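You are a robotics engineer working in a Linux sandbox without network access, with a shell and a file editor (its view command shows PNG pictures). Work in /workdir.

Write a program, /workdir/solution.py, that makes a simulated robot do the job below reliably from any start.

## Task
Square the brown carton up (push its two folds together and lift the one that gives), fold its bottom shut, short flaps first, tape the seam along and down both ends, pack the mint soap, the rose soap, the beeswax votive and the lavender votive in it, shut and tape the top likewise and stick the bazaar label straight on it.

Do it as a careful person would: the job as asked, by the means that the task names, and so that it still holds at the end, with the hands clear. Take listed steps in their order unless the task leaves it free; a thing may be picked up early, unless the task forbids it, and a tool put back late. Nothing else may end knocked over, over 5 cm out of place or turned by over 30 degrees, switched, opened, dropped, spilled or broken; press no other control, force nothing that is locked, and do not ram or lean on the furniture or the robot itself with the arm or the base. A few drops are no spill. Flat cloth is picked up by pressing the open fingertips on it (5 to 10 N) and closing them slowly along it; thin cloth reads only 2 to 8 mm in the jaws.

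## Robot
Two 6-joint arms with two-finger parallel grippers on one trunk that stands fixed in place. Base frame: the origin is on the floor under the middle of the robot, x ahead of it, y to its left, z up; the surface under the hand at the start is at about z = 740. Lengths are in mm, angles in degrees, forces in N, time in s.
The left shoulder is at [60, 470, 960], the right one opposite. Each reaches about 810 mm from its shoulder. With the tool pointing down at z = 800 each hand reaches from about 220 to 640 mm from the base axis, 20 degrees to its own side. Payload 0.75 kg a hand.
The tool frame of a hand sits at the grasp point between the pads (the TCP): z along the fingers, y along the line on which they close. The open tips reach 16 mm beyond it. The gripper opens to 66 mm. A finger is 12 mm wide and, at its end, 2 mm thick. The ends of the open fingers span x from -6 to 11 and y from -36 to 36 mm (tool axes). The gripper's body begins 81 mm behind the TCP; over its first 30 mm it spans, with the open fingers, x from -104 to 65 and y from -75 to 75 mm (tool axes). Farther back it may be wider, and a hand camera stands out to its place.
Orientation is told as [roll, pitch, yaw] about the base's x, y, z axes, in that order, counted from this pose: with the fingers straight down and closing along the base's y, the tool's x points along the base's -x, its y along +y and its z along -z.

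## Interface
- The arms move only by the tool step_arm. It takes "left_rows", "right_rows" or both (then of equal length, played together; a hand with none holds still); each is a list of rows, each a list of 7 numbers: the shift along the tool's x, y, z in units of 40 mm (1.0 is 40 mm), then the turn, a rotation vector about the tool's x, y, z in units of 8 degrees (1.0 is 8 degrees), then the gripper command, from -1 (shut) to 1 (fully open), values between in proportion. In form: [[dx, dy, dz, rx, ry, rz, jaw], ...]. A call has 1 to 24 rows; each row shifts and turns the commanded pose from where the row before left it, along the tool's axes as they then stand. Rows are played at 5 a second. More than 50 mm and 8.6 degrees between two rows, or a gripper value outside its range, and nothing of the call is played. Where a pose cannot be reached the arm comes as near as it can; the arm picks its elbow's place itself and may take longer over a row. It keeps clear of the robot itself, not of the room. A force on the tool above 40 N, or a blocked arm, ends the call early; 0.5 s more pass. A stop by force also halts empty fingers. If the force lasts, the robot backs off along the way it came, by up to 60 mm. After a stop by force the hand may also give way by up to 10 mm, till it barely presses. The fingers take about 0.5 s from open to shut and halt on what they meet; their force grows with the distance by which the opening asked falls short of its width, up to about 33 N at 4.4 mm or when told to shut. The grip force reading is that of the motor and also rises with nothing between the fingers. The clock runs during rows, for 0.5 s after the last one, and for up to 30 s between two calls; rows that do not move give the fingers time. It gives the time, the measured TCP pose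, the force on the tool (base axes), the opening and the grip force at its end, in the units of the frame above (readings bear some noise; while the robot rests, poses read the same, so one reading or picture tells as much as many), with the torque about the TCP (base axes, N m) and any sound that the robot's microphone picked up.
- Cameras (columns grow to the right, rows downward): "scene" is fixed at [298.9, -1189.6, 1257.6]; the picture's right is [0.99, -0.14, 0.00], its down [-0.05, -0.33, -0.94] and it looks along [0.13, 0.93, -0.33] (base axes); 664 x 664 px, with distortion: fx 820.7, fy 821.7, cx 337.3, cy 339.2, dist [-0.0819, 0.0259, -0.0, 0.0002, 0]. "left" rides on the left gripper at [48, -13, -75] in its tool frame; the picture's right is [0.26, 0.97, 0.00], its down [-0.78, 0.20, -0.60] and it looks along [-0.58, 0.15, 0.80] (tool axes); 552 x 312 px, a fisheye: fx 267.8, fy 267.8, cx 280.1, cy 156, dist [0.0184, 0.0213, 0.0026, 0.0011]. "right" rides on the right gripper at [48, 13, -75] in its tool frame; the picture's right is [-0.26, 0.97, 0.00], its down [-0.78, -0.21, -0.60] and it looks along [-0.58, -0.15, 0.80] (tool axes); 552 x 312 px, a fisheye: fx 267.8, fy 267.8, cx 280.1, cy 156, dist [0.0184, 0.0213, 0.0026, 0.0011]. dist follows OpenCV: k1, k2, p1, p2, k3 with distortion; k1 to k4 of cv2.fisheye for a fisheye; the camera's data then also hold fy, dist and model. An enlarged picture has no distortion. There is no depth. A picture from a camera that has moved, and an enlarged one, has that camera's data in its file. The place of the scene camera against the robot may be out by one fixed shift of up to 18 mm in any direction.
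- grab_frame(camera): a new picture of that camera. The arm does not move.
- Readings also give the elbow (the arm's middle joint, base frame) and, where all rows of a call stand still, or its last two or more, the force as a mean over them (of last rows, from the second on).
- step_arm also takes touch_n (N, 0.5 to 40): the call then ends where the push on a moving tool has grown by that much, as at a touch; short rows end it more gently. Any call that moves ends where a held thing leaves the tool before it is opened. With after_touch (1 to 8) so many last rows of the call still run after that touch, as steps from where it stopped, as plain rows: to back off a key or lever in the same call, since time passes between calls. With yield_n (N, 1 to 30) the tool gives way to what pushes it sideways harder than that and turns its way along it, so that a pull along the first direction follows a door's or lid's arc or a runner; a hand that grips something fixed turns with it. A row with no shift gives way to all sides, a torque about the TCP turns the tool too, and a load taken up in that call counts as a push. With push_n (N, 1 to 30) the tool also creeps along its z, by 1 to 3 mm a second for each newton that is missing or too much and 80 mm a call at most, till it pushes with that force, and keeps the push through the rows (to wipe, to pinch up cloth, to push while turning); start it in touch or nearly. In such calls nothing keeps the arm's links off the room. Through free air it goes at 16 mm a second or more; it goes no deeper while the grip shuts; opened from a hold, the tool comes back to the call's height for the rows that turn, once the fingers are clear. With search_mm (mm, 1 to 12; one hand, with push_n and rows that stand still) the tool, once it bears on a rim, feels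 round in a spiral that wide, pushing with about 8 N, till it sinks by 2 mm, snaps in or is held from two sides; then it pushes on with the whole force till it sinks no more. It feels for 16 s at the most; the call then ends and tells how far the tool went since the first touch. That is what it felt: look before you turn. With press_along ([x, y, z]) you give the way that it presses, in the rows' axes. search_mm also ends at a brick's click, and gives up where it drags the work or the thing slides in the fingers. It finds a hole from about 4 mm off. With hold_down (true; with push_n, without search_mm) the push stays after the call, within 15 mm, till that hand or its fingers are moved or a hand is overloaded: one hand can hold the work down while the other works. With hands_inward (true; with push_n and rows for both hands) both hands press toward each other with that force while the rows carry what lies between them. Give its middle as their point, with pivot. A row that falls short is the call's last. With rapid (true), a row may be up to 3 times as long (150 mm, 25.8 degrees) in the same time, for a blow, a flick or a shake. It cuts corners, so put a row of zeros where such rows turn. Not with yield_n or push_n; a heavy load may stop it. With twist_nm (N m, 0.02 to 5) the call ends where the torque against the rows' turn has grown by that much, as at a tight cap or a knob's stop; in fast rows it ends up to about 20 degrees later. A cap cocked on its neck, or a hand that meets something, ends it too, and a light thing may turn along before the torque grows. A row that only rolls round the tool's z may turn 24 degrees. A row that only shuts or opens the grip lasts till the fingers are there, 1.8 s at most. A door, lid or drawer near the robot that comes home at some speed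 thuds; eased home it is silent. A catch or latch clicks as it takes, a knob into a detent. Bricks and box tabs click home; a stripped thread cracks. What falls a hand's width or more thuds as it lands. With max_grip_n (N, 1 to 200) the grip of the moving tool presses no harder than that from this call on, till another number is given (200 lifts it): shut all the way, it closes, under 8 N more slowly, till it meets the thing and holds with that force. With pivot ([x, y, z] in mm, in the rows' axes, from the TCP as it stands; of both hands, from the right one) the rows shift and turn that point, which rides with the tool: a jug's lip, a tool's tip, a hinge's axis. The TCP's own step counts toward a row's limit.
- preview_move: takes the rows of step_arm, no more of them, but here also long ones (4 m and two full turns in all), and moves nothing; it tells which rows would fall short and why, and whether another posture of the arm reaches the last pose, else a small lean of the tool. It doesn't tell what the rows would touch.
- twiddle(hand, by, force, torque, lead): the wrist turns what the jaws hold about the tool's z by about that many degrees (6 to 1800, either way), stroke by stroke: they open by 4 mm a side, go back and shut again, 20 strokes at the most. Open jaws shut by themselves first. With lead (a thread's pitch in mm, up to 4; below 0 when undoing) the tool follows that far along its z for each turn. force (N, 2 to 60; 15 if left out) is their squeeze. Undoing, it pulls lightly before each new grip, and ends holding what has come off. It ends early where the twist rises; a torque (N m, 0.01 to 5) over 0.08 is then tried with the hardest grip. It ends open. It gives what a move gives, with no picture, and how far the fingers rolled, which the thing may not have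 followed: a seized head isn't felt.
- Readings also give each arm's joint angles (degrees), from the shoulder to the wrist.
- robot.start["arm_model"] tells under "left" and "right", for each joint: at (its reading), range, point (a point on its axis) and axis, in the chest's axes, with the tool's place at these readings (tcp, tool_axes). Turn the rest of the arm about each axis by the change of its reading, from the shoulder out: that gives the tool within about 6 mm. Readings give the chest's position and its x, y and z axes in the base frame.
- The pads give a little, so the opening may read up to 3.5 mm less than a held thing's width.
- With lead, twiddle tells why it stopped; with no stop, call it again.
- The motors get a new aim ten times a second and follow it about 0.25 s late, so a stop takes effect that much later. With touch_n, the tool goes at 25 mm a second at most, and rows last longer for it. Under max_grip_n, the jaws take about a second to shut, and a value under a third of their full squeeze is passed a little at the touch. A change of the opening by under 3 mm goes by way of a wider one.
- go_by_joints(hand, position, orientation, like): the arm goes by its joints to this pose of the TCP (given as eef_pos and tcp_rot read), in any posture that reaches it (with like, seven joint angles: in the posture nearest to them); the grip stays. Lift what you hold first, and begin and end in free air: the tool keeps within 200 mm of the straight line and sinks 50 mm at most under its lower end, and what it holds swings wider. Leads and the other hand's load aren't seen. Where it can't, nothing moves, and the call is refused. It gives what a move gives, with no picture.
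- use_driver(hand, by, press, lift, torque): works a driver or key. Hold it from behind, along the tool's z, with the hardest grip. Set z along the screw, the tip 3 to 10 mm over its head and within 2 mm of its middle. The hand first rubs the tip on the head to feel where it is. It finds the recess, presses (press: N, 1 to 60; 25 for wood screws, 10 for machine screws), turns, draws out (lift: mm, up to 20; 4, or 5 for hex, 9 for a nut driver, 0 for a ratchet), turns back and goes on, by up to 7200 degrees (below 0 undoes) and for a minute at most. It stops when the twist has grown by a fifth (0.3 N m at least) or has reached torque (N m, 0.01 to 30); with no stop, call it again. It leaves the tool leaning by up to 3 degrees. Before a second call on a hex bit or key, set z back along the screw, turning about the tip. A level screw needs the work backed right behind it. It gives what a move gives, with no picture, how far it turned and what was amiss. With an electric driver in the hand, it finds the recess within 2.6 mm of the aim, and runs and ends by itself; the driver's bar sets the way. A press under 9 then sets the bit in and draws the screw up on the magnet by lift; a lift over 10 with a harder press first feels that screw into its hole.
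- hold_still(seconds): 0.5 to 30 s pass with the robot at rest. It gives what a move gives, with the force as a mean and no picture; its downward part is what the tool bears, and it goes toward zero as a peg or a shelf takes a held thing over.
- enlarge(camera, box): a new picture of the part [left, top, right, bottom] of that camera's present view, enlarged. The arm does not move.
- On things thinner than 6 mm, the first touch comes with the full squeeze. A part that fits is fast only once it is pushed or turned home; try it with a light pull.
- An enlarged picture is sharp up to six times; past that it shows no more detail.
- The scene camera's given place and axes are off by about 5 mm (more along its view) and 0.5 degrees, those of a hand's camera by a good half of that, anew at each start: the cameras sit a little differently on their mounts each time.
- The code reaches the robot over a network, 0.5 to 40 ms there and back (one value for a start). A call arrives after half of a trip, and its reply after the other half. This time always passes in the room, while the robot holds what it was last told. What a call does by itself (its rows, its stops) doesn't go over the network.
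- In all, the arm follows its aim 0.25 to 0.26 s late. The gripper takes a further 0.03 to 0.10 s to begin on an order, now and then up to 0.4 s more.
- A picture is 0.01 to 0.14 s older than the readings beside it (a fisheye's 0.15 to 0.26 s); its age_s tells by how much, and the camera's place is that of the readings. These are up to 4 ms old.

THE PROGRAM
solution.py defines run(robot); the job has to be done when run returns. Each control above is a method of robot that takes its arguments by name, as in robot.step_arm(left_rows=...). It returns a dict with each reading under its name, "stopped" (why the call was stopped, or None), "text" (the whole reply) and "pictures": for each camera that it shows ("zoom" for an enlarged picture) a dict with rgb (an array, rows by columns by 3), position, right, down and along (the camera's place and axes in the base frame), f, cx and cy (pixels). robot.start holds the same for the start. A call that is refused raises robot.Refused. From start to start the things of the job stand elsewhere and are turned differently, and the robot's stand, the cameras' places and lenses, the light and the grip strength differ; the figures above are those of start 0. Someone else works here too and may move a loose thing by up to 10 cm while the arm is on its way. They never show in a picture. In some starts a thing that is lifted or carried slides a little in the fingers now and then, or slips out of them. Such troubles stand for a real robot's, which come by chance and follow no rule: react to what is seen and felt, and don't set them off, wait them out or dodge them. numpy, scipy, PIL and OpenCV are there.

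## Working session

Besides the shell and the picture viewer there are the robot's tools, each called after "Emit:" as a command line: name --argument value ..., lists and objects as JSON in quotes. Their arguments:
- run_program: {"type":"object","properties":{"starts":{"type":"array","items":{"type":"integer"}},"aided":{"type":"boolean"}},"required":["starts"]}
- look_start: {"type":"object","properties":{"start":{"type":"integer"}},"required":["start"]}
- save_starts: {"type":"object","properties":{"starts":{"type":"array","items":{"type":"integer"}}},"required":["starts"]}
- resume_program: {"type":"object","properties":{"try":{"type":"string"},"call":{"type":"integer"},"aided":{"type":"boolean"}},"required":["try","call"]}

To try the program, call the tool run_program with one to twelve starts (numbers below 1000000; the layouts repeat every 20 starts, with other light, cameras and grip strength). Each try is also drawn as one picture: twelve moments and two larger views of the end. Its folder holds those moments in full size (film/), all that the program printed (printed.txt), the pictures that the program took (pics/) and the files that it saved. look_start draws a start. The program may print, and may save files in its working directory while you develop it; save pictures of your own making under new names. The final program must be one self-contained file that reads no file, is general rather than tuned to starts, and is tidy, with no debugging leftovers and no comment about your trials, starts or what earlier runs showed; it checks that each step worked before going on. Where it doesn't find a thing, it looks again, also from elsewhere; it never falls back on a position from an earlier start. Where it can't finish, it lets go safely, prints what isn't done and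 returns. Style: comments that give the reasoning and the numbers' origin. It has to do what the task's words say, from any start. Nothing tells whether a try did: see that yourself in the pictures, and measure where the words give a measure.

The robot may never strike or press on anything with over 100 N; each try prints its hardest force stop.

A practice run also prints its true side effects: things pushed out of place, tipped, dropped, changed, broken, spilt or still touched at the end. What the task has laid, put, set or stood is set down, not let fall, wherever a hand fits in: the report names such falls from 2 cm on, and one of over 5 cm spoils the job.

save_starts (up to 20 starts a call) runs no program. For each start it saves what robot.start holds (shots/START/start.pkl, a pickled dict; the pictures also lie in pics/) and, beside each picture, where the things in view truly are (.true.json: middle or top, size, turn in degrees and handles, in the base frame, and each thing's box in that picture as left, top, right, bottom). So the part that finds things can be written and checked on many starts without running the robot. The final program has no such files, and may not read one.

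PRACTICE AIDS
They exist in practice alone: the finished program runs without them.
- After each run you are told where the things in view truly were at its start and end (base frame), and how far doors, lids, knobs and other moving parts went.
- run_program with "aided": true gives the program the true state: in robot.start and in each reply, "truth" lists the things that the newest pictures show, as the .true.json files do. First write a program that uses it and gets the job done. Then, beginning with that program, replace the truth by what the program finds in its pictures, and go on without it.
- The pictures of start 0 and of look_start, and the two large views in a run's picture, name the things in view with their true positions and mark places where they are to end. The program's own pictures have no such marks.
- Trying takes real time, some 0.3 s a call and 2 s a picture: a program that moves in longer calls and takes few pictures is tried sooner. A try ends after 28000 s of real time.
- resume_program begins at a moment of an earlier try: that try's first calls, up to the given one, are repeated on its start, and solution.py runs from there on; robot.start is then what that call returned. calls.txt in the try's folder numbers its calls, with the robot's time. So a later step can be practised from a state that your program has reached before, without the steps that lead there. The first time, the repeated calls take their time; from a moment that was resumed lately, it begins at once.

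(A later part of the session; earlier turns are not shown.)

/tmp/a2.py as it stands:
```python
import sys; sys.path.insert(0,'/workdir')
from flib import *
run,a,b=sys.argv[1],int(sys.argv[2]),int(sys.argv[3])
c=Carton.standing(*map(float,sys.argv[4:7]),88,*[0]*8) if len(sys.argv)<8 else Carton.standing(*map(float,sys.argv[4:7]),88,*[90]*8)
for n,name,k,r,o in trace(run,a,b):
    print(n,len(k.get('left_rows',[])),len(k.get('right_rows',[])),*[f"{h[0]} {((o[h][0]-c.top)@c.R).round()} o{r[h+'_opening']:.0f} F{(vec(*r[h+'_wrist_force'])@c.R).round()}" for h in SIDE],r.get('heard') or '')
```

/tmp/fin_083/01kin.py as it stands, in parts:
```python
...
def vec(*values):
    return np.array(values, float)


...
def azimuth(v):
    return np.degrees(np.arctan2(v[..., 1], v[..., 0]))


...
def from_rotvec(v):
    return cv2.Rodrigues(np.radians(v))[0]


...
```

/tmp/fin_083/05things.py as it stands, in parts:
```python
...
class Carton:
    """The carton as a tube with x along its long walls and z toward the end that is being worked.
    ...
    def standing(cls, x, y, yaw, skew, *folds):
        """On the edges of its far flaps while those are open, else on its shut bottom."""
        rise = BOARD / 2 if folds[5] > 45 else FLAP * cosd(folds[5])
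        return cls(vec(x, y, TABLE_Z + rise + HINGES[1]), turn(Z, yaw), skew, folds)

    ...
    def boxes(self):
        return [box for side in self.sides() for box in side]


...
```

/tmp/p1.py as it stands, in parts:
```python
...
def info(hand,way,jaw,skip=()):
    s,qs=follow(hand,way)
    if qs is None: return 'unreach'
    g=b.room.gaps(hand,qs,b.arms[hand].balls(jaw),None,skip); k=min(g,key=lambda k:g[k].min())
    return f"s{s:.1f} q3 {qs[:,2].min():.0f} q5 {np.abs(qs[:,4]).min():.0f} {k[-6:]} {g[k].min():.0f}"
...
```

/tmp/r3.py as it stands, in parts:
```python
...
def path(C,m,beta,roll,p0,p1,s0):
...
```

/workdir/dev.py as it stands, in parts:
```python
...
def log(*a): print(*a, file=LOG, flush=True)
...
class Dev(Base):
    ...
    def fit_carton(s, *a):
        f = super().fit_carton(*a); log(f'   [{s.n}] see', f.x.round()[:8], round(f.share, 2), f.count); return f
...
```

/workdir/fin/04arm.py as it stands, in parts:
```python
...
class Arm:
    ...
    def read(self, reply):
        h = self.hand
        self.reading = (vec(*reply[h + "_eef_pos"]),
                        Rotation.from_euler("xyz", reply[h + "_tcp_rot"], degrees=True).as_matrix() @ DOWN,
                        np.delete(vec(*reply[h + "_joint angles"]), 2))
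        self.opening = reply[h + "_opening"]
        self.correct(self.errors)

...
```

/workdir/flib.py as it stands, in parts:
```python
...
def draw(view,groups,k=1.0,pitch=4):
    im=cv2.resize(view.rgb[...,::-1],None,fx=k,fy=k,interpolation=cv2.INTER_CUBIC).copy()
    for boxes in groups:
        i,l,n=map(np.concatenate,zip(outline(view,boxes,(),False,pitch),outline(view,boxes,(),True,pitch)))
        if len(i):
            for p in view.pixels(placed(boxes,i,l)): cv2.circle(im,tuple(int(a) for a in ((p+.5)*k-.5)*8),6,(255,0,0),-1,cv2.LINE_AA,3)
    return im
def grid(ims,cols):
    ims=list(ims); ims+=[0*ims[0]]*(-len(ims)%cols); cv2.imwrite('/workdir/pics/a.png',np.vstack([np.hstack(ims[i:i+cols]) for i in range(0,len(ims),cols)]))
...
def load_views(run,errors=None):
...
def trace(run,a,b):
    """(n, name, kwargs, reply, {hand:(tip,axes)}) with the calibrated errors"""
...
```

```bash
cd /workdir && cat > /tmp/b1.py <<'E'
import sys; sys.path.insert(0,'/workdir')
from flib import *
run,N,h=sys.argv[1],int(sys.argv[2]),sys.argv[3]
c=Carton.standing(*map(float,sys.argv[4:7]),88,*[90]*8) if len(sys.argv)>7 else Carton.standing(*map(float,sys.argv[4:7]),88,*[0]*8)
T=list(trace(run,N-1,N))
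p,R=T[0][4][h]; p=p-R[:,2]*16
n,name,k,r,o=T[1]
print(r['stopped']); print('lean',np.degrees(np.arccos(-R[2,2])),'az',azimuth(R[:,2]),'x',R[:,0],'joints',T[0][3][h+'_joint angles'],'elbow',T[0][3][h+'_elbow'])
for i,row in enumerate(k[h+'_rows']):
    p=p+R@vec(*row[:3])*40; R=R@from_rotvec(vec(*row[3:6])*8); print(i+1,((p+R[:,2]*16-c.top)@c.R).round(),p.round())
E
python3 /tmp/b1.py 084_start7 448 right 402 -198 133 1; cat fin/02room.py | sed -n 1,50p; grep -n 'def hand_balls' -A28 fin/01kin.py
```

```text
stopped in row 13 (right hand): the force on the tool passed its limit at 40 N (the readings are from after the stop); the commanded pose is now the measured one
lean 68.09156334677944 az 42.360660009030354 x [0.3 0.3 0.9] joints [33.8, -4.7, 0.0, 156.0, 162.5, 36.6, 1.9] elbow [87.5, -452.8, 1265.0]
1 [-3. 65. 69.] [ 346. -255.  920.]
2 [-1. 73. 66.] [ 339. -259.  918.]
3 [-1. 79. 65.] [ 334. -262.  917.]
4 [ 0. 85. 64.] [ 329. -266.  915.]
5 [ 1. 90. 62.] [ 325. -269.  913.]
6 [ 2. 95. 60.] [ 320. -272.  911.]
7 [  3. 100.  57.] [ 316. -274.  909.]
8 [  5. 106.  47.] [ 310. -277.  899.]
9 [  6. 111.  44.] [ 306. -279.  896.]
10 [  8. 115.  40.] [ 302. -281.  892.]
11 [  9. 119.  37.] [ 299. -283.  888.]
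12 [ 10. 122.  32.] [ 295. -284.  884.]
13 [ 11. 125.  28.] [ 292. -286.  880.]
14 [ 11. 125.  28.] [ 292. -286.  880.]
15 [  7. 115.  44.] [ 302. -281.  895.]
16 [  5. 110.  51.] [ 307. -279.  902.]
17 [  4. 106.  58.] [ 311. -278.  909.]
18 [  2. 101.  62.] [ 316. -276.  913.]
19 [ 0. 97. 66.] [ 320. -274.  917.]
20 [-1. 92. 70.] [ 324. -271.  921.]
21 [-1. 92. 77.] [ 325. -272.  928.]
22 [-3. 92. 84.] [ 326. -272.  935.]
23 [-4. 91. 91.] [ 327. -273.  942.]
24 [-6. 91. 98.] [ 328. -274.  949.]


# ---------------------------------------------------------------- keeping clear of things

Box = namedtuple("Box", "p R half round", defaults=(False,))      # a round one is a cylinder about its z
TABLE_Z = 740.0


def block(centre, yaw, size, is_round=False):
    return Box(vec(*centre), turn(Z, yaw), vec(*size) / 2, is_round)


def moved(boxes, p, R):
    return [box._replace(p=p + R @ box.p, R=R @ box.R) for box in boxes]


def box_gaps(box, points):
    d = np.abs((points - box.p) @ box.R)
    if box.round:
        d = np.stack([norm(d[..., :2]), 0 * d[..., 0], d[..., 2]], -1)
    d = d - box.half
    return norm(np.maximum(d, 0)) + np.minimum(d.max(-1), 0)


def hand_balls(hand, jaw):
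    """Balls (x, y, z, radius) in the tool's frame that cover the hand, as measured on enlarged pictures."""
    balls = [(48, -13 * SIDE[hand], -75, 18), (-55, 0, -128, 20), (-92, 9, -114, 21), (-92, -9, -114, 21),
             (0, 0, -130, 35), (0, 0, -165, 33), (0, 0, -200, 38)]
    for s in (-1, 1):
        y = jaw / 2
        balls += [(2, s * (y + 1), 10, 6), (2, s * (y + 4), -6, 11), (0, s * (y + 5), -72, 16)]
        for x in (-1, 1):
            balls += [(7 * x, s * (y + 10), -28, 12), (16 * x, s * (y + 13), -52, 14),
                      (18 * x, s * 20, -96, 18), (12 * x, s * 58, -96, 18)]
    return np.array(balls, float)


def arm_balls(hand, qs, carried):
    """Centres and radii of the balls round a forearm, its hand and what that carries, for a stack of postures."""
    elbow, wrist, _, R = chain(hand, np.atleast_2d(qs))
    on_hand = (wrist + R @ Z * HAND)[:, None] + carried[:, :3] @ R.transpose(0, 2, 1)
    on_arm = elbow[:, None] + (wrist - elbow)[:, None] * np.arange(7)[:, None] / 7
    return np.concatenate([on_hand, on_arm], 1), np.concatenate([carried[:, 3], np.full(7, 36.0)])


class Room(dict):
    """The things to keep clear of, as lists of boxes by name."""

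    def __init__(self):
        # The robot's own stand ends 172 ahead of its middle and is 833 high.
```

```bash
cd /workdir && sed -n 60,160p fin/01kin.py; python3 - <<'E'
from flib import *
for run,ns in (('084_start7',(448,470,505)),('084_start9',(538,561,583)),('084_start12',(433,463,482))):
    for N in ns:
        for n,name,k,r,o in trace(run,N-1,N): print(run,n,r['right_joint angles'],r['right_elbow'],r['right_wrist_force'])
E
```

```text
def level(p, z):
    return vec(p[0], p[1], z)


def from_rotvec(v):
    return cv2.Rodrigues(np.radians(v))[0]


def rotvec(R):
    return np.degrees(Rotation.from_matrix(R).as_rotvec() if np.trace(R) < 0 else cv2.Rodrigues(R)[0].ravel())


def turn(axis, deg):
    """The rotation about a unit axis; a stack of them for an array of angles."""
    if np.isscalar(deg):
        return from_rotvec(axis * deg)
    x, y, z = axis
    K, a = np.array([[0, -z, y], [z, 0, -x], [-y, x, 0]]), np.radians(deg)[..., None, None]
    return np.eye(3) + np.sin(a) * K + (1 - np.cos(a)) * (K @ K)


def aim(az, lean, roll=0.0):
    """Tool axes with the fingers leaning from straight down toward azimuth az, then rolled.

    Unrolled, the jaws close level, with the small camera below and the big bracket on top.
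    """
    return turn(Z, az) @ turn(Y, -lean) @ DOWN @ turn(Z, roll)


def tcp(tip, R):
    """The tool's place when the middle of the fingertips is at tip."""
    return tip - R[:, 2] * 16


# ---------------------------------------------------------------- the arms' kinematics

# Link lengths and joint ranges as arm_model gives them.
UPPER, UPPER_BEND, FORE, HAND = math.hypot(60, 300), math.degrees(math.atan2(60, 300)), 300.0, 199.8
Q_LOW, Q_HIGH = vec(-175, -104, 2, -175, -105, -175), vec(175, 70, 178, 175, 126, 175)
FLANGE = turn(Y, -90) @ DOWN


def shoulder(hand):
    return vec(60, 470 * SIDE[hand], 960)


def chain(hand, q):
    """The elbow, the wrist, the six joint axes and the tool's axes, for one posture or a stack of them."""
    s, (q1, q2, q3, q4, q5, q6) = -SIDE[hand], np.transpose(q)
    R1 = turn(Z, s * q1)
    elbow = shoulder(hand) + R1 @ turn(Y, q2) @ vec(60, 0, 300)
    R3 = R1 @ turn(Y, q2 + q3 - 90)
    R5 = R3 @ turn(X, s * q4) @ turn(Y, q5)
    axes = s * R1 @ Z, R1 @ Y, R1 @ Y, s * R3 @ X, R5 @ Y, s * R5 @ X
    return elbow, elbow + R3 @ X * FORE, axes, R5 @ turn(X, s * q6) @ FLANGE


def tool_pose(hand, q):
    _, wrist, _, R = chain(hand, q)
    return wrist + R @ Z * HAND, R


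def postures(hand, p, R):
    """Joint angles (elbow up) for both ways of the wrist, for one pose or a stack; NaN out of reach."""
    s = -SIDE[hand]
    w = p - R @ Z * HAND - shoulder(hand)
    d = norm(w)
    d = np.where((60 < d) & (d < UPPER + FORE), d, np.nan)
    rise = np.degrees(np.arcsin(w @ Z / d))
    at_shoulder = np.degrees(np.arccos((UPPER ** 2 + d * d - FORE ** 2) / (2 * UPPER * d)))
    at_elbow = np.degrees(np.arccos((UPPER ** 2 + FORE ** 2 - d * d) / (2 * UPPER * FORE)))
    q1, q2, q3 = azimuth(w), 90 - rise - at_shoulder - UPPER_BEND, 180 - at_elbow + UPPER_BEND
    M = turn(Y, np.asarray(90 - q2 - q3)) @ turn(Z, -q1) @ R @ FLANGE.T
    q5 = np.degrees(np.arccos(np.clip(M[..., 0, 0], -1, 1)))
    q4, q6 = np.degrees([np.arctan2(M[..., 1, 0], -M[..., 2, 0]), np.arctan2(M[..., 0, 1], M[..., 0, 2])])
    return np.array([np.transpose([s * q1, q2, q3, s * q4, q5, s * q6]),
                     np.transpose([s * q1, q2, q3, s * wrap(q4 + 180), -q5, s * wrap(q6 + 180)])])


def nearest_posture(hand, p, R, like):
    found = [q for q in postures(hand, p, R) if np.all(q > Q_LOW + 1) and np.all(q < Q_HIGH - 1)]
    return min(found, key=lambda q: np.abs(q - like).sum(), default=None)


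def follow(hand, way):
    """(strain, postures) of the easier way of the wrist along straight legs; strain is inf if neither does."""
    places, axes = [way[0].p[None]], [way[0].R[None]]
    for a, b in zip(way, way[1:]):
        v = rotvec(a.R.T @ b.R)
        t = np.linspace(0, 1, math.ceil(max(norm(b.p - a.p) / 25, norm(v) / 8, 0.1)) + 1)[1:]
        places.append(a.p + (b.p - a.p) * t[:, None])
        axes.append(a.R @ turn(v / max(norm(v), 1e-9), norm(v) * t))
    best = (math.inf, None)
    for qs in postures(hand, np.concatenate(places), np.concatenate(axes)):
        if np.all((qs > Q_LOW + 6) & (qs < Q_HIGH - 6)) and np.all(np.abs(np.diff(qs, axis=0)) < 40):
            # A stretched elbow and a straight wrist are where the arm follows worst.
            strain = max((45 - qs[:, 2].min()) / 15, (28 - np.abs(qs[:, 4]).min()) / 15, 0.2 * (qs[0, 4] < 0))
            best = min(best, (strain, qs), key=lambda found: found[0])
    return best
084_start7 447 [33.8, -4.7, 0.0, 156.0, 162.5, 36.6, 1.9] [87.5, -452.8, 1265.0] [4.9, 1.0, -5.9]
084_start7 448 [30.5, -6.5, 0.0, 165.9, 160.4, 47.4, 0.5] [80.9, -454.4, 1264.1] [1.3, -1.8, -6.5]
084_start7 469 [29.5, -2.1, 0.0, 152.8, 145.7, 38.4, 10.3] [103.0, -444.9, 1261.0] [2.3, 2.9, -3.1]
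084_start7 470 [26.4, -3.5, 0.0, 161.9, 146.3, 48.3, 5.7] [96.7, -451.1, 1261.5] [-2.4, -0.8, 0.5]
084_start7 504 [28.8, -4.8, 0.0, 156.2, 154.5, 37.6, 5.6] [90.9, -452.0, 1265.1] [3.0, 1.8, -7.0]
084_start7 505 [23.6, -6.2, 0.0, 165.7, 151.7, 48.4, 3.1] [86.0, -458.6, 1264.4] [-1.4, -1.2, -4.7]
084_start9 537 [28.7, -4.7, 0.0, 155.6, 155.2, 40.0, 13.5] [94.1, -451.6, 1265.7] [4.0, 1.8, -7.3]
084_start9 538 [23.9, -6.2, 0.0, 164.6, 152.8, 50.5, 10.6] [82.5, -460.6, 1264.2] [0.0, -2.2, -5.7]
084_start9 560 [31.5, -3.0, 0.0, 154.6, 156.6, 41.3, 12.3] [97.5, -447.7, 1262.4] [2.8, 3.3, -7.0]
084_start9 561 [27.3, -4.2, 0.0, 164.1, 154.9, 52.6, 9.1] [90.9, -452.9, 1265.7] [-0.3, -1.5, -5.0]
084_start9 582 [32.5, -2.5, 0.0, 153.1, 157.0, 39.5, 12.3] [103.3, -444.3, 1261.5] [3.8, 1.9, -1.3]
084_start9 583 [28.3, -4.0, 0.0, 162.4, 154.9, 50.4, 9.6] [94.7, -452.5, 1265.4] [-1.1, -0.6, -4.9]
084_start12 432 [56.2, -33.0, 0.0, 139.6, -63.3, 29.7, -102.0] [-4.2, -564.7, 1242.0] [1.0, -0.2, -5.8]
084_start12 462 [28.5, -5.0, 0.0, 156.5, 156.1, 36.7, 13.2] [87.0, -452.4, 1264.7] [4.3, 2.6, -7.7]
084_start12 463 [23.4, -6.6, 0.0, 165.7, 153.2, 47.6, 10.6] [84.7, -458.0, 1263.2] [0.6, -2.0, -2.3]
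084_start12 481 [28.4, -4.2, 0.0, 156.3, 157.7, 37.6, 11.5] [90.4, -452.1, 1263.0] [3.3, 1.5, -5.1]
084_start12 482 [23.7, -6.0, 0.0, 165.2, 155.1, 47.3, 9.2] [87.0, -459.2, 1265.3] [-1.5, -1.7, 0.2]
```

```bash
cd /workdir && python3 /tmp/a2.py 084_start7 513 524 412 -194 130 1 | cut -d' ' -f1-3,10- | sed 's/l \[.*r \[/r [/' ; python3 /tmp/a2.py 084_start9 609 622 401 -197 133 1| sed 's/l \[.*r \[/r [/'; python3 /tmp/b1.py 084_start7 521 right 412 -194 130 1 | head -20
```

```text
513 0 1 o66 F[-0. -1.  0.] r [-17. -99. 110.] o0 F[ 1. -6. -5.] 
514 0 1 o66 F[-1. -0.  0.] r [-16. -99. 111.] o0 F[ 1. -9. -4.] 
515 0 1 o66 F[-1. -1.  0.] r [-16. -98. 115.] o0 F[ 2. -7. -6.] 
516 0 3 o66 F[-1. -0.  0.] r [-16. -98.  91.] o0 F[ 1. -1.  4.] 
517 0 1 o66 F[-0. -0.  1.] r [-17. -98.  88.] o0 F[-0.  6.  3.] 
518 0 1 o66 F[-1. -0.  0.] r [-19. -99.  88.] o0 F[-1.  7.  3.] 
519 0 1 o66 F[-1. -0. -0.] r [-19. -99.  86.] o0 F[-1.  7.  3.] 
520 0 1 o66 F[-1. -0.  1.] r [ -18. -100.   86.] o0 F[0. 2. 3.] 
521 0 1 o66 F[-1.  1. -1.] r [ -17. -100.   85.] o0 F[-0. -1.  4.] 
522 0 1 o66 F[-1.  1.  0.] r [ -17. -100.   83.] o0 F[ 0. -5. -7.] 
523 0 24 o66 F[ 0. -0. -1.] r [ -15. -128.   96.] o0 F[ 0. -9. -7.] 
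524 0 3 o66 F[-0.  0.  0.] r [ -16. -125.  116.] o0 F[-0. -5. -6.] 
609 0 7 r [  4. -97. 113.] o0 F[-0.  7.  2.] 
610 0 1 r [  4. -97. 113.] o0 F[-2. -7. -4.] 
611 0 1 r [  4. -97. 113.] o0 F[-2. -7. -4.] 
612 0 1 r [  4. -96. 115.] o0 F[-1. -8. -4.] 
613 0 3 r [  4. -97.  90.] o0 F[-1. -0.  5.] 
614 0 1 r [  4. -96.  88.] o0 F[-0.  0.  3.] 
615 0 1 r [  4. -96.  87.] o0 F[0. 7. 1.] 
616 0 1 r [  6. -95.  86.] o0 F[1. 6. 2.] 
617 0 1 r [  4. -96.  86.] o0 F[0. 4. 3.] 
618 0 1 r [  6. -97.  86.] o0 F[1. 1. 4.] 
619 0 1 r [  6. -96.  85.] o0 F[ 0. -4. -6.] 
620 0 24 r [   7. -128.   97.] o0 F[-2. -9. -6.] 
621 0 3 r [   7. -124.  116.] o0 F[ 0. -1. -7.] 
None
lean 74.20042354268632 az 19.670081614305786 x [0.3 0.1 1. ] joints [48.5, 21.1, 0.0, 119.1, -140.2, 37.3, -32.7] elbow [168.1, -348.7, 1220.6]
1 [ -17. -100.   83.] [ 485. -148.  932.]
```

```bash
cd /workdir && python3 /tmp/a2.py 084_start5 240 300 400 -196 133 | sed 's/l \[.*r \[/r [/' | grep -v ' 0 1 r'; python3 - <<'E'
from flib import *
V=load_views('084_start5'); print([(v.info['n'],v.hand) for v in V if v.info['n']>225])
for v in V:
    if v.info['n']>225: print(v.info['n'],[v.info['truth'].get(f'brown carton {n} bottom flap',{}).get('now') for n in ('left','right','front','back')])
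grid([v.rgb[...,::-1] for v in V if v.info['n']>245][:4],2)
E
```

```text
248 0 24 r [-54. -19.  15.] o0 F[5. 9. 1.] 
249 0 13 r [-50. -18.  98.] o0 F[-1. -1. -6.] 
251 0 24 r [-14.  84. 204.] o66 F[ 1. -6.  4.] 
252 0 3 r [ -3.  92. 212.] o66 F[ 1. -5.  4.] 
254 0 24 r [-149.   -9.   80.] o66 F[ 5. 12. -4.] 
255 0 2 r [-155.  -12.   71.] o66 F[ 4. 12. -5.] 
259 0 14 r [-146.  -13.  -34.] o10 F[2. 6. 6.] 
260 0 12 r [-153.  -11.   84.] o66 F[ 5. 12. -4.] 
262 0 24 r [-51.  94. 208.] o66 F[-0. -5.  4.] 
263 0 3 r [-41. 106. 210.] o66 F[-0. -6.  4.] 
265 0 24 r [-128.  225.  117.] o66 F[ 3.  3. -5.] 
266 0 4 r [-123.  236.  116.] o66 F[ 4.  4. -5.] 
267 20 0 r [-124.  236.  117.] o66 F[ 4.  2. -3.] 
268 1 0 r [-124.  236.  117.] o66 F[ 3.  2. -3.] 
269 0 17 r [-194.   -8.    8.] o0 F[11. 10.  0.] 
273 24 24 r [-141.    0.   -3.] o0 F[-0. -1. -6.] 
274 3 3 r [-147.   -1.   32.] o0 F[ 1. -1. -6.] 
275 13 0 r [-148.   -1.   33.] o0 F[-0. -1. -5.] 
276 1 0 r [-148.   -1.   34.] o0 F[-2. -2. -5.] 
278 0 24 r [ -2.  90. 211.] o66 F[ 2. -5.  4.] 
281 0 24 r [-34. -14. 103.] o0 F[ 6.  9. -1.] 
282 0 4 r [-72. -22. 107.] o0 F[ 7.  8. -0.] 
285 0 3 r [-70. -21.  86.] o0 F[-1. -1.  2.] 
298 0 24 r [-51. -16.  46.] o0 F[2. 3. 1.] 
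299 0 8 r [-52. -16.  98.] o0 F[ 0. -0. -5.] 
[(229, 'left'), (232, 'right'), (250, 'left'), (253, 'right'), (261, 'left'), (264, 'right'), (277, 'left'), (280, 'right'), (300, 'left'), (303, 'right'), (324, 'left'), (327, 'right')]
229 [101.7, -0.1, -0.9, -1.3]
232 [101.7, -0.1, -0.9, -1.3]
250 [92.1, 43.8, -1.5, 0.2]
253 [92.1, 43.8, -1.5, 0.2]
261 [91.6, 93.4, -1.4, 0.2]
264 [91.6, 93.4, -1.4, 0.2]
277 [91.6, 91.7, -1.4, 0.2]
280 [91.6, 91.7, -1.4, 0.2]
300 [91.6, 87.3, -1.4, 0.2]
303 [91.6, 87.3, -1.4, 0.2]
324 [91.6, 87.3, -1.4, 0.2]
327 [91.6, 87.3, -1.4, 0.2]
```

```bash
cd /workdir && sed -n '/def fit_carton/,/def centre\|^class /p' fin/06find.py | head -90; python3 - <<'E'
from flib import *
V=load_views('084_start5')
W=[v for v in V if v.info['n'] in (261,264,277,280)]
c1=Carton.standing(423,-241,142,88,91,-4,25,-1,0,0,0,0); c2=Carton.standing(400,-198,134,87,91,-5,21,-1,0,0,0,0)
grid([draw(v,[c.boxes()],1.3) for v,c in zip(W,(c1,c1,c2,c2))]+[cv2.resize(v.rgb[...,::-1],None,fx=1.3,fy=1.3) for v in W[:2]],2)
E
```

```text
    def fit_carton(self, views, make, guesses, spread):
        """The best fit of make(*numbers) to the views from the guesses, and from places round the first if need be."""
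        screens = [box for name in self.places for box in self.room[name]]

        def model(x):
            boxes = make(*x).boxes()
            return [(view, colour, boxes, screens) for view in views for colour in ("card", "shade")]

        def fitted(guess):
            # The outer outline pulls the place in from afar; the inner edges are too many for that.
            rough = fit(lambda x: model(x)[::2], guess, np.r_[spread[:3], vec(*spread[3:]) / 2], (36, 24, 16)).x
            return fit(model, np.r_[rough[:3], guess[3:]], spread, (16, 12, 8, 6, 4, 3), rough)

        found = [fitted(guess) for guess in guesses]
        for distance, az in product((45, 90), range(0, 360, 60)):
            if max(each.share for each in found) < 0.68:
                found.append(fitted(np.r_[guesses[0][:2] + heading(az)[:2] * distance, guesses[0][2:]]))
        return max(found, key=lambda each: each.share)

    def see_tube(self, make, guesses, spread, looks):
        """Takes one look after another till the carton fits; tells whether it does.

        A look is (hand, toward, slant), or just (hand,) for one from where that hand is.
        """
        views = [self.look("left")] if self.parked("left") else []
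        for hand, *way in looks:
            views.append(self.look_at(hand, self.carton.p + Z * 40, 340, *way) if way else self.look(hand))
            found = self.fit_carton(views[-2:], make, guesses, spread)
            if found.share > 0.68 and found.count > 60 and max(found.doubt[:2]) < 2:
                self.note_carton(make(*found.x))
                return True
        return False

    def see_carton(self, *changes, looks=(("right", 40, 25), ("right", 80, 45), ("right", 0, 35))):
        """Finds the standing carton anew. Each change, as {side: fold}, is one way that its flaps may stand now."""
        c = self.carton
        guesses = [np.r_[c.p[:2], c.yaw % 360, c.skew, [change.get(k, c.folds[k]) for k in range(8)]] for change in changes or [{}]]
        sway = 0.1 if c.folds[5] > 45 else 5      # it sways on its long far flaps while they are open
        if not self.see_tube(Carton.standing, guesses, (20, 20, 8, 5, 15, 15, 15, 15, 0.1, sway, 0.1, sway), looks):
            raise Trouble("the carton is not seen standing")
        return self.carton
```

View /workdir/pics/a.png

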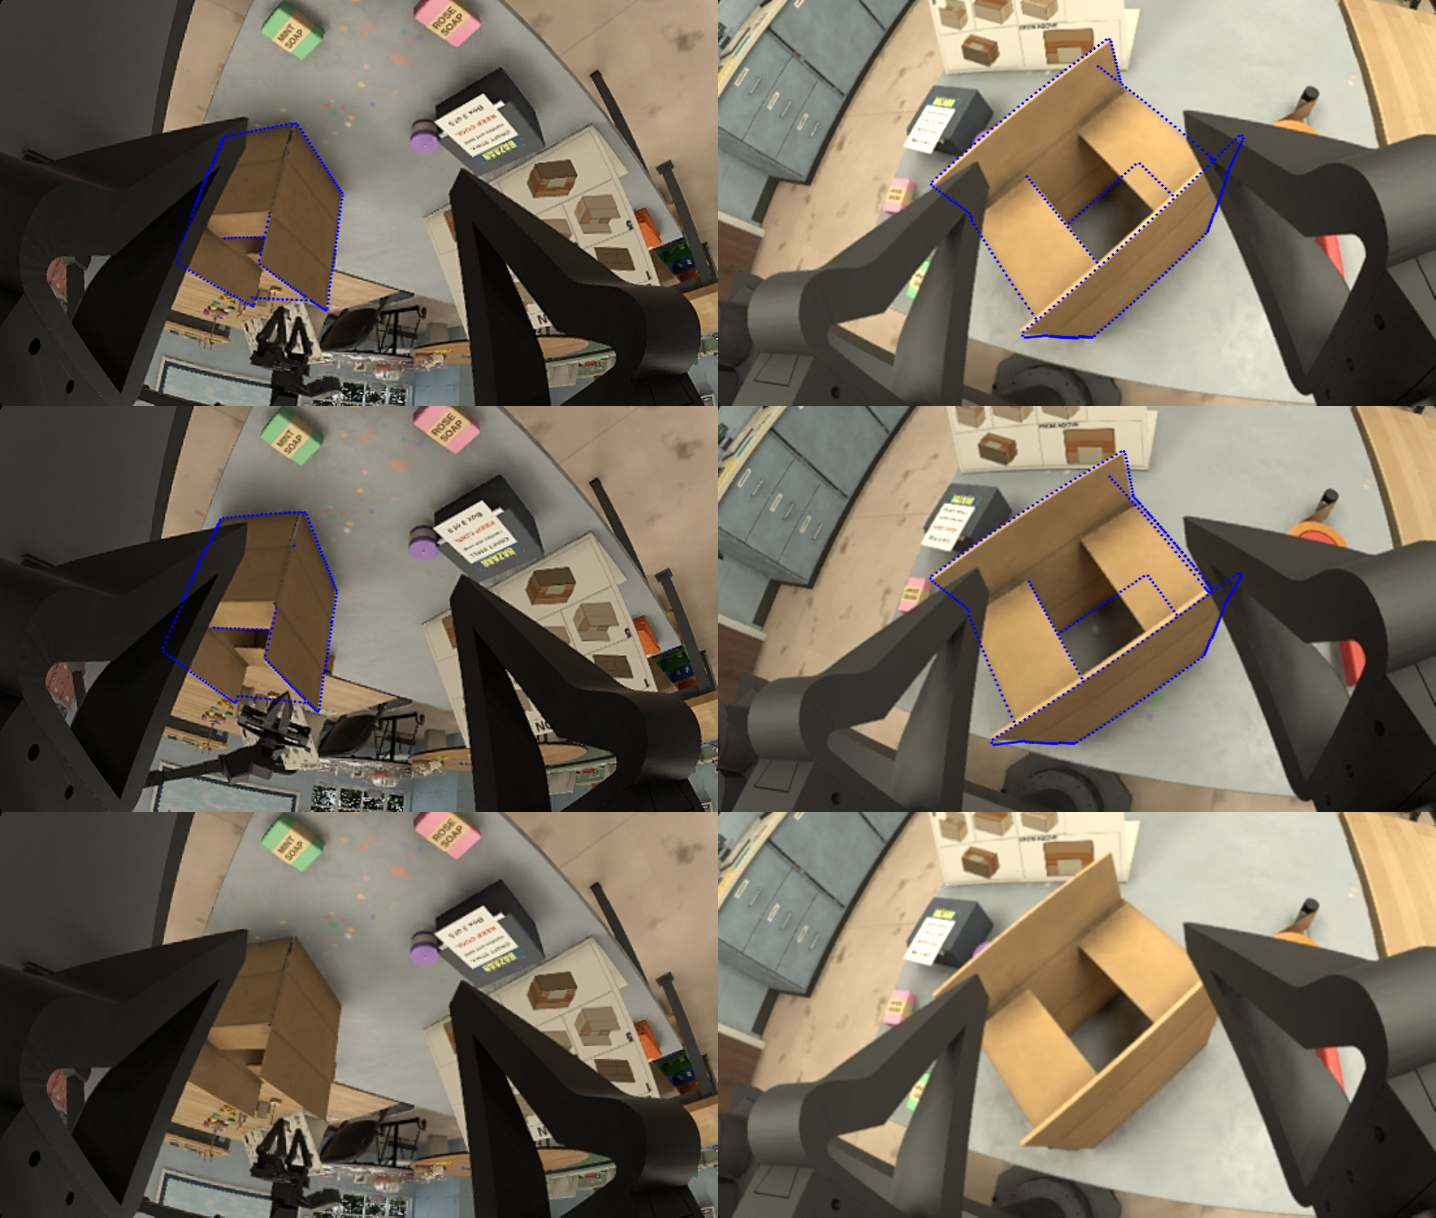

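```bash
cd /workdir && sed -n '/^Fit = /,/^def sound/p' fin/03see.py | head -90; cat replay.py
```

```text
Fit = namedtuple("Fit", "x share count doubt")


def faces(box):
    """A box's cross-section, and the normals and distances of its faces: the sides, then top and bottom."""
    corners = (CIRCLE if box.round else SQUARE) * box.half[:2]
    normals = np.cross(np.roll(corners, -1, 0) @ [X, Y] - corners @ [X, Y], Z)
    normals /= norm(normals)[:, None]
    return corners, np.vstack([normals, Z, -Z]), np.r_[(normals[:, :2] * corners).sum(1), box.half[2], box.half[2]]


def first_hit(boxes, eye, points):
    """Where the lines from the eye through the points first meet a box: 1 is at the point, inf is nowhere."""
    found = np.full(points.shape[:-1], np.inf)
    for box in boxes:
        _, normals, distances = faces(box)
        rate = (points - eye) @ box.R @ normals.T
        t = (distances - normals @ box.R.T @ (eye - box.p)) / np.where(np.abs(rate) < 1e-9, 1e-9, rate)
        enter, leave = np.where(rate < 0, t, 0).max(-1), np.where(rate > 0, t, np.inf).min(-1)
        found = np.where(enter < leave, np.minimum(found, enter), found)
    return found


def placed(boxes, index, local):
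    places, axes = np.array([box.p for box in boxes]), np.array([box.R for box in boxes])
    return places[index] + np.einsum("nij,nj->ni", axes[index], local)


def outline(view, boxes, screens=(), inner=False, pitch=6.0):
    """Points about pitch pixels apart on the outline of the boxes, where no screen hides it.

    With inner, they lie instead on the edges at which one box stands in front of another.
    Gives each point's box, its place in that box's frame, and the outward direction in the picture.
    """
    index, local, along = [np.zeros(0, int)], [np.zeros((0, 3))], [np.zeros((0, 3))]
    for i, box in enumerate(boxes):
        corners, normals, distances = faces(box)
        facing = normals @ box.R.T @ (view.p - box.p) > distances
        sides, step = facing[:-2], pitch * norm(view.p - box.p) / view.f[0]
        top, bottom = (corners @ [X, Y] + Z * z for z in (box.half[2], -box.half[2]))
        # An edge is on the outline where just one of its two faces is turned to the camera.
        seen = np.r_[sides != facing[-2], sides != facing[-1], sides != np.roll(sides, 1)]
        starts = np.vstack([top, bottom, bottom])[seen]
        runs = np.vstack([np.roll(top, -1, 0), np.roll(bottom, -1, 0), top])[seen] - starts
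        counts = (norm(runs) / step + 0.75).astype(int)
        edge = np.repeat(np.arange(len(runs)), counts)
        t = (np.arange(len(edge)) - (np.cumsum(counts) - counts)[edge] + 0.5) / counts[edge]
        index.append(np.full(len(edge), i))
        local.append(starts[edge] + runs[edge] * t[:, None])
        along.append(runs[edge] @ box.R.T)
    index, local, along = map(np.concatenate, (index, local, along))
    points = placed(boxes, index, local)
    sight = points - view.p
    out = np.cross(along, sight)      # one pixel outward
    out *= (np.sign((out * (points - placed(boxes, index, 0 * local))).sum(1))
            * norm(sight) / view.f[0] / np.maximum(norm(out), 1e-9))[:, None]
    beside = first_hit(boxes, view.p, points + out * vec(0.4, 3)[:, None, None])
    keep = (np.isfinite(beside) & (beside > 1 + 10 / norm(sight)) if inner else np.isinf(beside)).all(0)
    keep &= (first_hit(screens, view.p, points + out * vec(-3, 3)[:, None, None]) > 0.99).all(0)
    keep &= sight @ view.R[:, 2] > 0.3 * norm(sight)
    pixels = view.pixels(points)
    normal = (view.pixels(points + along / 100) - pixels)[:, ::-1] * (1, -1)
    normal *= (np.sign(((view.pixels(points + out) - pixels) * normal).sum(1)) / np.maximum(norm(normal), 1e-9))[:, None]
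    return index[keep], local[keep], normal[keep]


def edges(image, pixels, normals, reach, either_way):
    """How far out along each normal the image drops most steeply, and by how much (NaN where it is hidden)."""
    steps, n = np.arange(-reach - 3, reach + 4), 2 * reach + 1
    values = sample(image, pixels[:, None] + normals[:, None] * steps[:, None])
    drop = sum(w * (values[:, 3 - k:3 - k + n] - values[:, 3 + k:3 + k + n]) for k, w in ((1, 0.4), (2, 0.4), (3, 0.2)))
    hidden, drop = np.isnan(drop[:, reach]), np.nan_to_num(np.tanh(np.abs(drop)) if either_way else drop)
    best = np.argmax(drop * (1 - 0.5 * (steps[3:-3] / (reach + 1)) ** 2), 1).clip(1, n - 2)
    a, b, c = (drop[np.arange(len(drop)), best + k] for k in (-1, 0, 1))
    return best - reach + np.clip((c - a) / np.maximum(2 * (2 * b - a - c), 1e-6), -1, 1), np.where(hidden, np.nan, b)


def fit(model, guess, spread, reaches=(24, 24, 12, 12, 6, 6, 3, 3), start=None):
    """Moves the parameters till the model's outlines lie on the edges of their colours.

    model(parameters) lists (view, colour, boxes, screens); spread is how far each parameter may well lie from
    the guess. Each pass seeks edges within its reach in pixels. Also gives the share of the visible outline
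    that ends on an edge, the number of such points, and each parameter's standard error.
    """
    guess, spread = vec(*guess), vec(*spread)
    x = vec(*(guess if start is None else start))
    for reach in reaches:
        marks, visible = {}, 0
        for i, (view, colour, boxes, screens) in enumerate(model(x)):
            index, local, normal = outline(view, boxes, screens, colour == "shade")
"""replay.py run N : state of the program after call N, from the nearest earlier checkpoint -> cks/run_N.txt"""
import sys,os,pickle,glob,re,shutil,copy
run,N=sys.argv[1],int(sys.argv[2]); D=f'/workdir/runs/{run}'
def items(p):
    f=open(p,'rb')
    try:
        while 1: yield pickle.load(f)
    except EOFError: pass
REC_={n:(name,k,r) for n,name,k,r in items(D+'/rec.pkl')}; PIC={v['n']:v for v in items(D+'/views.pkl')}
n0,ck=max((int(os.path.basename(p).split('_')[1]),p) for p in glob.glob(D+'/ck_*') if int(os.path.basename(p).split('_')[1])<=N)
os.makedirs('/tmp/rp',exist_ok=True); os.makedirs('/workdir/cks',exist_ok=True); os.chdir('/tmp/rp')
src=re.sub(r"STATE = '.*'",lambda m:f"STATE = '{open(ck).read()}'",open(D+'/solution.py').read())
G={'__name__':'sol'}; exec(compile(src,'sol','exec'),G)
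class Done(BaseException): pass
class R:
    Refused=type('Refused',(Exception,),{}); n=n0
    start=next(REC_[i][2] for i in range(n0,0,-1) if 'left_eef_pos' in REC_[i][2])
    def __getattr__(s,name):
        def f(**k):
            if R.n==N: raise Done
            R.n+=1; nm,k0,r=REC_[R.n]
            if nm!=name or len(k.get('right_rows',[]))!=len(k0.get('right_rows',[])): print('DIVERGED',R.n,name,nm); raise Done
            r=dict(r)
            if R.n in PIC: r['pictures']={PIC[R.n]['hand']:PIC[R.n]['pic']}
            return r
        return f
B=[]; init=G['Dev'].__init__
def i2(s,robot): init(s,robot); B.append(s)
G['Dev'].__init__=i2; G['Dev'].snap=lambda s,*a:setattr(s,'n',s.n) 
try: G['run'](R())
except Done: pass
b=B[0]; b.n=R.n; b.save('x'); shutil.move(f'ck_{R.n}_x.txt',f'/workdir/cks/{run}_{R.n}.txt'); print('saved',f'cks/{run}_{R.n}.txt')
p,Rg=b.gun; print('grip',-Rg.T@p,G['rotvec']((G['aim'](0,0,180)@Rg).T),'carton',b.carton.p,b.carton.yaw,b.carton.folds)
```

```bash
cd /workdir && sed -n '/^def fit(/,$p' fin/03see.py | tail -32; cat > /tmp/b2.py <<'E'
# hypotheses ranking on recorded pairs of views, against truth
import sys; sys.path.insert(0,'/workdir')
from flib import *
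import re
run=sys.argv[1]
V=load_views(run); L=open(f'/workdir/runs/{run}/log.txt').read()
class F(Job):
    def __init__(s): s.places={}; s.room={}
f=F()
for m in re.finditer(r'\[(\d+)\] crease_short (\d)\n(?:.*STOP.*\n)?\s+\[(\d+)\] see \[(.*?)\]',L):
    k,n=int(m[2]),int(m[3]); x=vec(*map(float,m[4].split()))
    vs=[v for v in V if v.info['n']<=n][-2:]
    tr=[vs[-1].info['truth'].get(f'brown carton {a} bottom flap',{}).get('now') for a in ('left','right')]
    out=[]
    for fold in (92,68,150,44):
        g=np.r_[x,0,0,0,0]; g[4+k]=fold
        r=f.fit_carton(vs,Carton.standing,[g],(20,20,8,5,15,15,15,15,.1,5,.1,5)); out.append(f'{r.x[4+k]:4.0f} {r.share:.2f} {r.count:3d} {r.count*(2-1/r.share):4.0f}')
    print(run[-7:],n,k,tr[k//2],'|',' | '.join(out),flush=True)
E
(for s in 0 2 5 7; do python3 /tmp/b2.py 084_start$s; done > /tmp/o1 &  for s in 9 12 14 18; do python3 /tmp/b2.py 084_start$s; done > /tmp/o2; wait); cat /tmp/o1 /tmp/o2
```

```text
    total, seen = np.zeros((2, *CELLS.shape[:2]), np.float32)
    for view in views:
        match = view.sample(colour, CELLS + Z * z)
        # Near, steep views count most.
        weight = np.isfinite(match) * ((view.p[2] - z) / norm(CELLS + Z * z - view.p) ** 2 * 300) ** 3
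        total += weight * np.nan_to_num(match)
        seen += weight
    return total / (seen + 1e-3), seen / (seen + 1e-3)


def search(views, parts, yaws, near=None, within=150.0):
    """(score, x, y, yaw) where coloured parts, given about the origin, best match the table's maps.

    A part scores by how much more of its colour lies on it than in a 20 mm band round it.
    """
    span = CELL * np.arange(-50, 51)
    grid = np.stack(np.meshgrid(span, span, indexing="ij"), -1) @ [X, Y]
    heights = [np.mean([box.p[2] + np.abs(box.R[2]) @ box.half for box in boxes]) for _, boxes, _ in parts]
    maps = [chart(views, colour, z) for (colour, _, _), z in zip(parts, heights)]
    allowed = True if near is None else norm(CELLS - level(near, 0)) < within
    best = (-math.inf, 0.0, 0.0, 0.0)
    for yaw in yaws:
        score = 0.0
        for (_, boxes, _), (match, seen) in zip(parts, maps):
            gaps = np.min([box_gaps(box, grid + Z * box.p[2]) for box in moved(boxes, NIL, turn(Z, yaw))], 0)
            for sign, stencil in ((1, gaps < 1), (-1, (gaps > 5) & (gaps < 25))):
                sums = [cv2.filter2D(a, -1, np.float32(stencil / stencil.sum()), borderType=cv2.BORDER_CONSTANT)
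                        for a in (match, seen)]
                score = score + (sign * sums[0] - 0.3 * (1 - sums[1])) / len(parts)
        cell = np.unravel_index(np.argmax(np.where(allowed, score, -9)), score.shape)
        best = max(best, (float(score[cell]), *CELLS[cell][:2], float(yaw)))
    return best
_start0 167 0 109.7 |  106 0.84 247  200 |   83 0.83 247  197 |  151 0.80 246  185 |   43 0.79 245  178
_start0 211 2 94.4 |   94 0.77 225  159 |   94 0.77 225  159 |  122 0.74 214  139 |   43 0.71 225  134
_start2 205 0 99.7 |   91 0.95 219  208 |   83 0.93 217  201 |  152 0.88 213  183 |   42 0.86 213  179
_start2 253 2 93.4 |   93 0.76 243  167 |   92 0.76 243  167 |  112 0.76 237  161 |   36 0.73 255  163
_start5 214 0 102.2 |   91 0.84 266  215 |   83 0.82 260  204 |  150 0.79 259  192 |   44 0.79 261  192
_start5 264 2 93.4 |   93 0.80 235  175 |   92 0.79 235  174 |  116 0.78 229  165 |   26 0.80 235  176
_start7 179 0 96.2 |   96 0.85 259  212 |   96 0.85 260  215 |  150 0.83 257  203 |   41 0.81 263  202
_start7 220 2 93.7 |   94 0.82 241  188 |   94 0.82 241  188 |  116 0.82 236  183 |   26 0.82 258  201
_start9 178 0 100.5 |   98 0.89 251  219 |   98 0.89 253  221 |  151 0.84 249  202 |   44 0.80 242  180
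_start9 225 2 94.5 |   95 0.78 228  164 |   94 0.78 228  164 |  115 0.78 224  160 |   28 0.78 225  162
start12 145 0 106.3 |   90 0.90 277  246 |   87 0.90 278  247 |  150 0.85 272  225 |   46 0.84 273  220
start12 193 2 94.1 |   99 0.78 230  164 |   98 0.77 230  163 |  115 0.78 232  168 |   35 0.74 234  150
start14 171 0 109.7 |   84 0.83 269  212 |   81 0.83 270  214 |  151 0.78 261  189 |   42 0.79 267  195
start14 181 0 107.3 |   92 0.78 238  172 |   85 0.78 238  172 |  151 0.73 230  146 |   42 0.74 237  153
start14 251 2 96.0 |   97 0.68 212  110 |   96 0.68 212  110 |  112 0.67 208  104 |   24 0.69 227  124
start18 221 0 102.1 |  101 0.84 266  217 |  100 0.84 266  216 |  151 0.80 261  195 |   45 0.77 254  179
start18 266 2 92.5 |   93 0.77 244  172 |   92 0.77 244  172 |  113 0.77 239  166 |   34 0.73 253  161
```

```bash
cd /workdir && sed -n 1,75p fin/03see.py;  sed -n '/^def fit(/,/^def sound/p' fin/03see.py | sed -n 10,45p
```

```text
# ---------------------------------------------------------------- pictures

# Hue, saturation and the play in hue of each colour, once the table's grey is made neutral.
COLOURS = {"card": (34, 0.43, 15), "green": (130, 0.26, 35), "pink": (338, 0.24, 24), "yellow": (48, 0.68, 14),
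           "violet": (270, 0.30, 28), "red": (2, 0.62, 14), "tape": (30, 0.72, 9)}


def ramp(x, low, high):
    return np.clip((x - low) / (high - low), 0, 1)


class View:
    """A hand camera's fisheye picture: turns points of the base frame into pixels, and pixels into colours."""

    def __init__(self, picture, hand, read_p, read_R, read_q):
        self.hand, self.read = hand, (read_p, read_R, read_q)
        u, _, vt = np.linalg.svd(np.column_stack([picture["right"], picture["down"], picture["along"]]))
        self.p, self.R = vec(*picture["position"]), u @ vt
        self.mount = read_R.T @ (self.p - read_p), read_R.T @ self.R
        self.f, self.c = vec(picture["f"], picture["fy"]), vec(picture["cx"], picture["cy"])
        self.k = picture["dist"]
        self.rgb = np.ascontiguousarray(picture["rgb"])
        # The nearly grey parts, mostly the table, tell the colour cast and the exposure.
        some = self.rgb[::4, ::4].reshape(-1, 3).astype(np.float32)
        some = some[(some.max(1) > 90) & (some.max(1) < 245) & (some.min(1) > 0.85 * some.max(1))]
        grey = np.median(some, 0) if len(some) > 200 else np.float32([170, 170, 170])
        self.hsv = cv2.split(cv2.cvtColor(self.rgb / grey, cv2.COLOR_RGB2HSV))
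        self.blind = np.zeros(self.rgb.shape[:2], bool)
        self.maps = {}

    def corrected(self, errors):
        """The same picture, from where the camera truly was if its arm has those errors."""
        view = copy.copy(self)
        p, R = errors.true_pose(self.hand, *self.read)
        view.p, view.R = p + R @ (self.mount[0] + errors.camera), R @ from_rotvec(errors.tilt) @ self.mount[1]
        return view

    def pixels(self, points):
        c = (points - self.p) @ self.R
        r = np.maximum(norm(c[..., :2]), 1e-9)
        a = np.minimum(np.arctan2(r, c[..., 2]), 1.5)
        a = a * np.polyval([*self.k[::-1], 1], a * a)
        return c[..., :2] * (a / r)[..., None] * self.f + self.c

    def hide(self, centres, radii):
        """Marks the robot's own black parts, which lie within those balls, as telling nothing."""
        cover = np.zeros(self.blind.shape, np.uint8)
        for pixel, distance, radius in zip(self.pixels(centres), norm(centres - self.p), radii + 9):
            if distance > radius:
                cv2.circle(cover, pixel.astype(int), int(self.f[0] * math.asin(radius / distance)), 1, -1)
        _, s, v = self.hsv
        black = cover & ((v < 0.22) | (v < 0.62) & (s < 0.27))
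        self.blind |= cv2.dilate(black, np.ones((3, 3))) > 0

    def colour(self, name):
        """How well each pixel matches a colour, from 0 to 1; NaN where the robot is in the way."""
        if name not in self.maps:
            h, s, v = self.hsv
            if name == "black":
                match = ramp(v, 0.85, 0.5) * ramp(s, 0.45, 0.3)
            elif name == "white":
                match = ramp(v, 0.6, 1.35) * ramp(s, 0.3, 0.15)
            elif name == "shade":      # no match, but the brightness, in which a step of 8 % makes an edge
                match = 2.5 * np.log(v + 0.05)
            elif name == "table":
                match = ramp(np.abs(v - 1), 0.45, 0.3) * ramp(s, 0.15, 0.09)
            else:
                hue, saturation, play = COLOURS[name]
                match = ramp(s / saturation, 0.25, 0.85) * np.exp(-(wrap(h - hue) / play) ** 4) * ramp(v, 0.12, 0.25)
                if name in ("green", "pink"):
                    match = self.with_glare(match * ramp(s, 0.6, 0.5))
            self.maps[name] = np.where(self.blind, np.nan, match).astype(np.float32)
        return self.maps[name]
    for reach in reaches:
        marks, visible = {}, 0
        for i, (view, colour, boxes, screens) in enumerate(model(x)):
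            index, local, normal = outline(view, boxes, screens, colour == "shade")
            if len(index):
                pixels = view.pixels(placed(boxes, index, local))
                offset, drop = edges(view.colour(colour), pixels, normal, reach, colour == "shade")
                good = drop > 0.2
                visible += np.isfinite(drop).sum()
                if good.any():
                    marks[i] = [a[good] for a in (index, local, normal, (pixels * normal).sum(1) + offset, drop)]
        if not marks:
            return Fit(x, 0.0, 0, spread)

        def misses(parameters):
            parts = model(parameters)
            return np.concatenate([(parts[i][0].pixels(placed(parts[i][2], index, local)) * normal).sum(1) - goal
                                   for i, (index, local, normal, goal, _) in marks.items()])

        miss, strength = misses(x), ramp(np.concatenate([mark[4] for mark in marks.values()]), 0, 0.6)
        slope = np.column_stack([(misses(x + nudge) - miss) * 50 for nudge in np.diag(spread / 50)])
        step = np.zeros(len(x))
        for scale in reach * vec(1, 0.6, 0.4, 0.3, 0.3):
            # Far misses count little; and as neighbours err together, each counts as good to half the reach.
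            weight = strength / (1 + ((miss + slope @ step) / scale) ** 2) ** 2 / (reach / 2) ** 2
            firmness = slope.T @ (slope * weight[:, None]) + np.eye(len(x))
            step = -np.linalg.solve(firmness, slope.T @ (weight * miss) + (x - guess) / spread)
        x = x + step * spread
    count = int((np.abs(miss + slope @ step) < 1.5).sum())
    return Fit(x, min(1.0, count / max(visible, 1)), count, np.sqrt(np.diag(np.linalg.inv(firmness))) * spread)


CELL = 5.0      # the maps of the table, over all that the arms can reach, have cells this wide
CELLS = np.stack(np.meshgrid(np.arange(150, 850, CELL), np.arange(-800, 500, CELL), indexing="ij"), -1) @ [X, Y]
```

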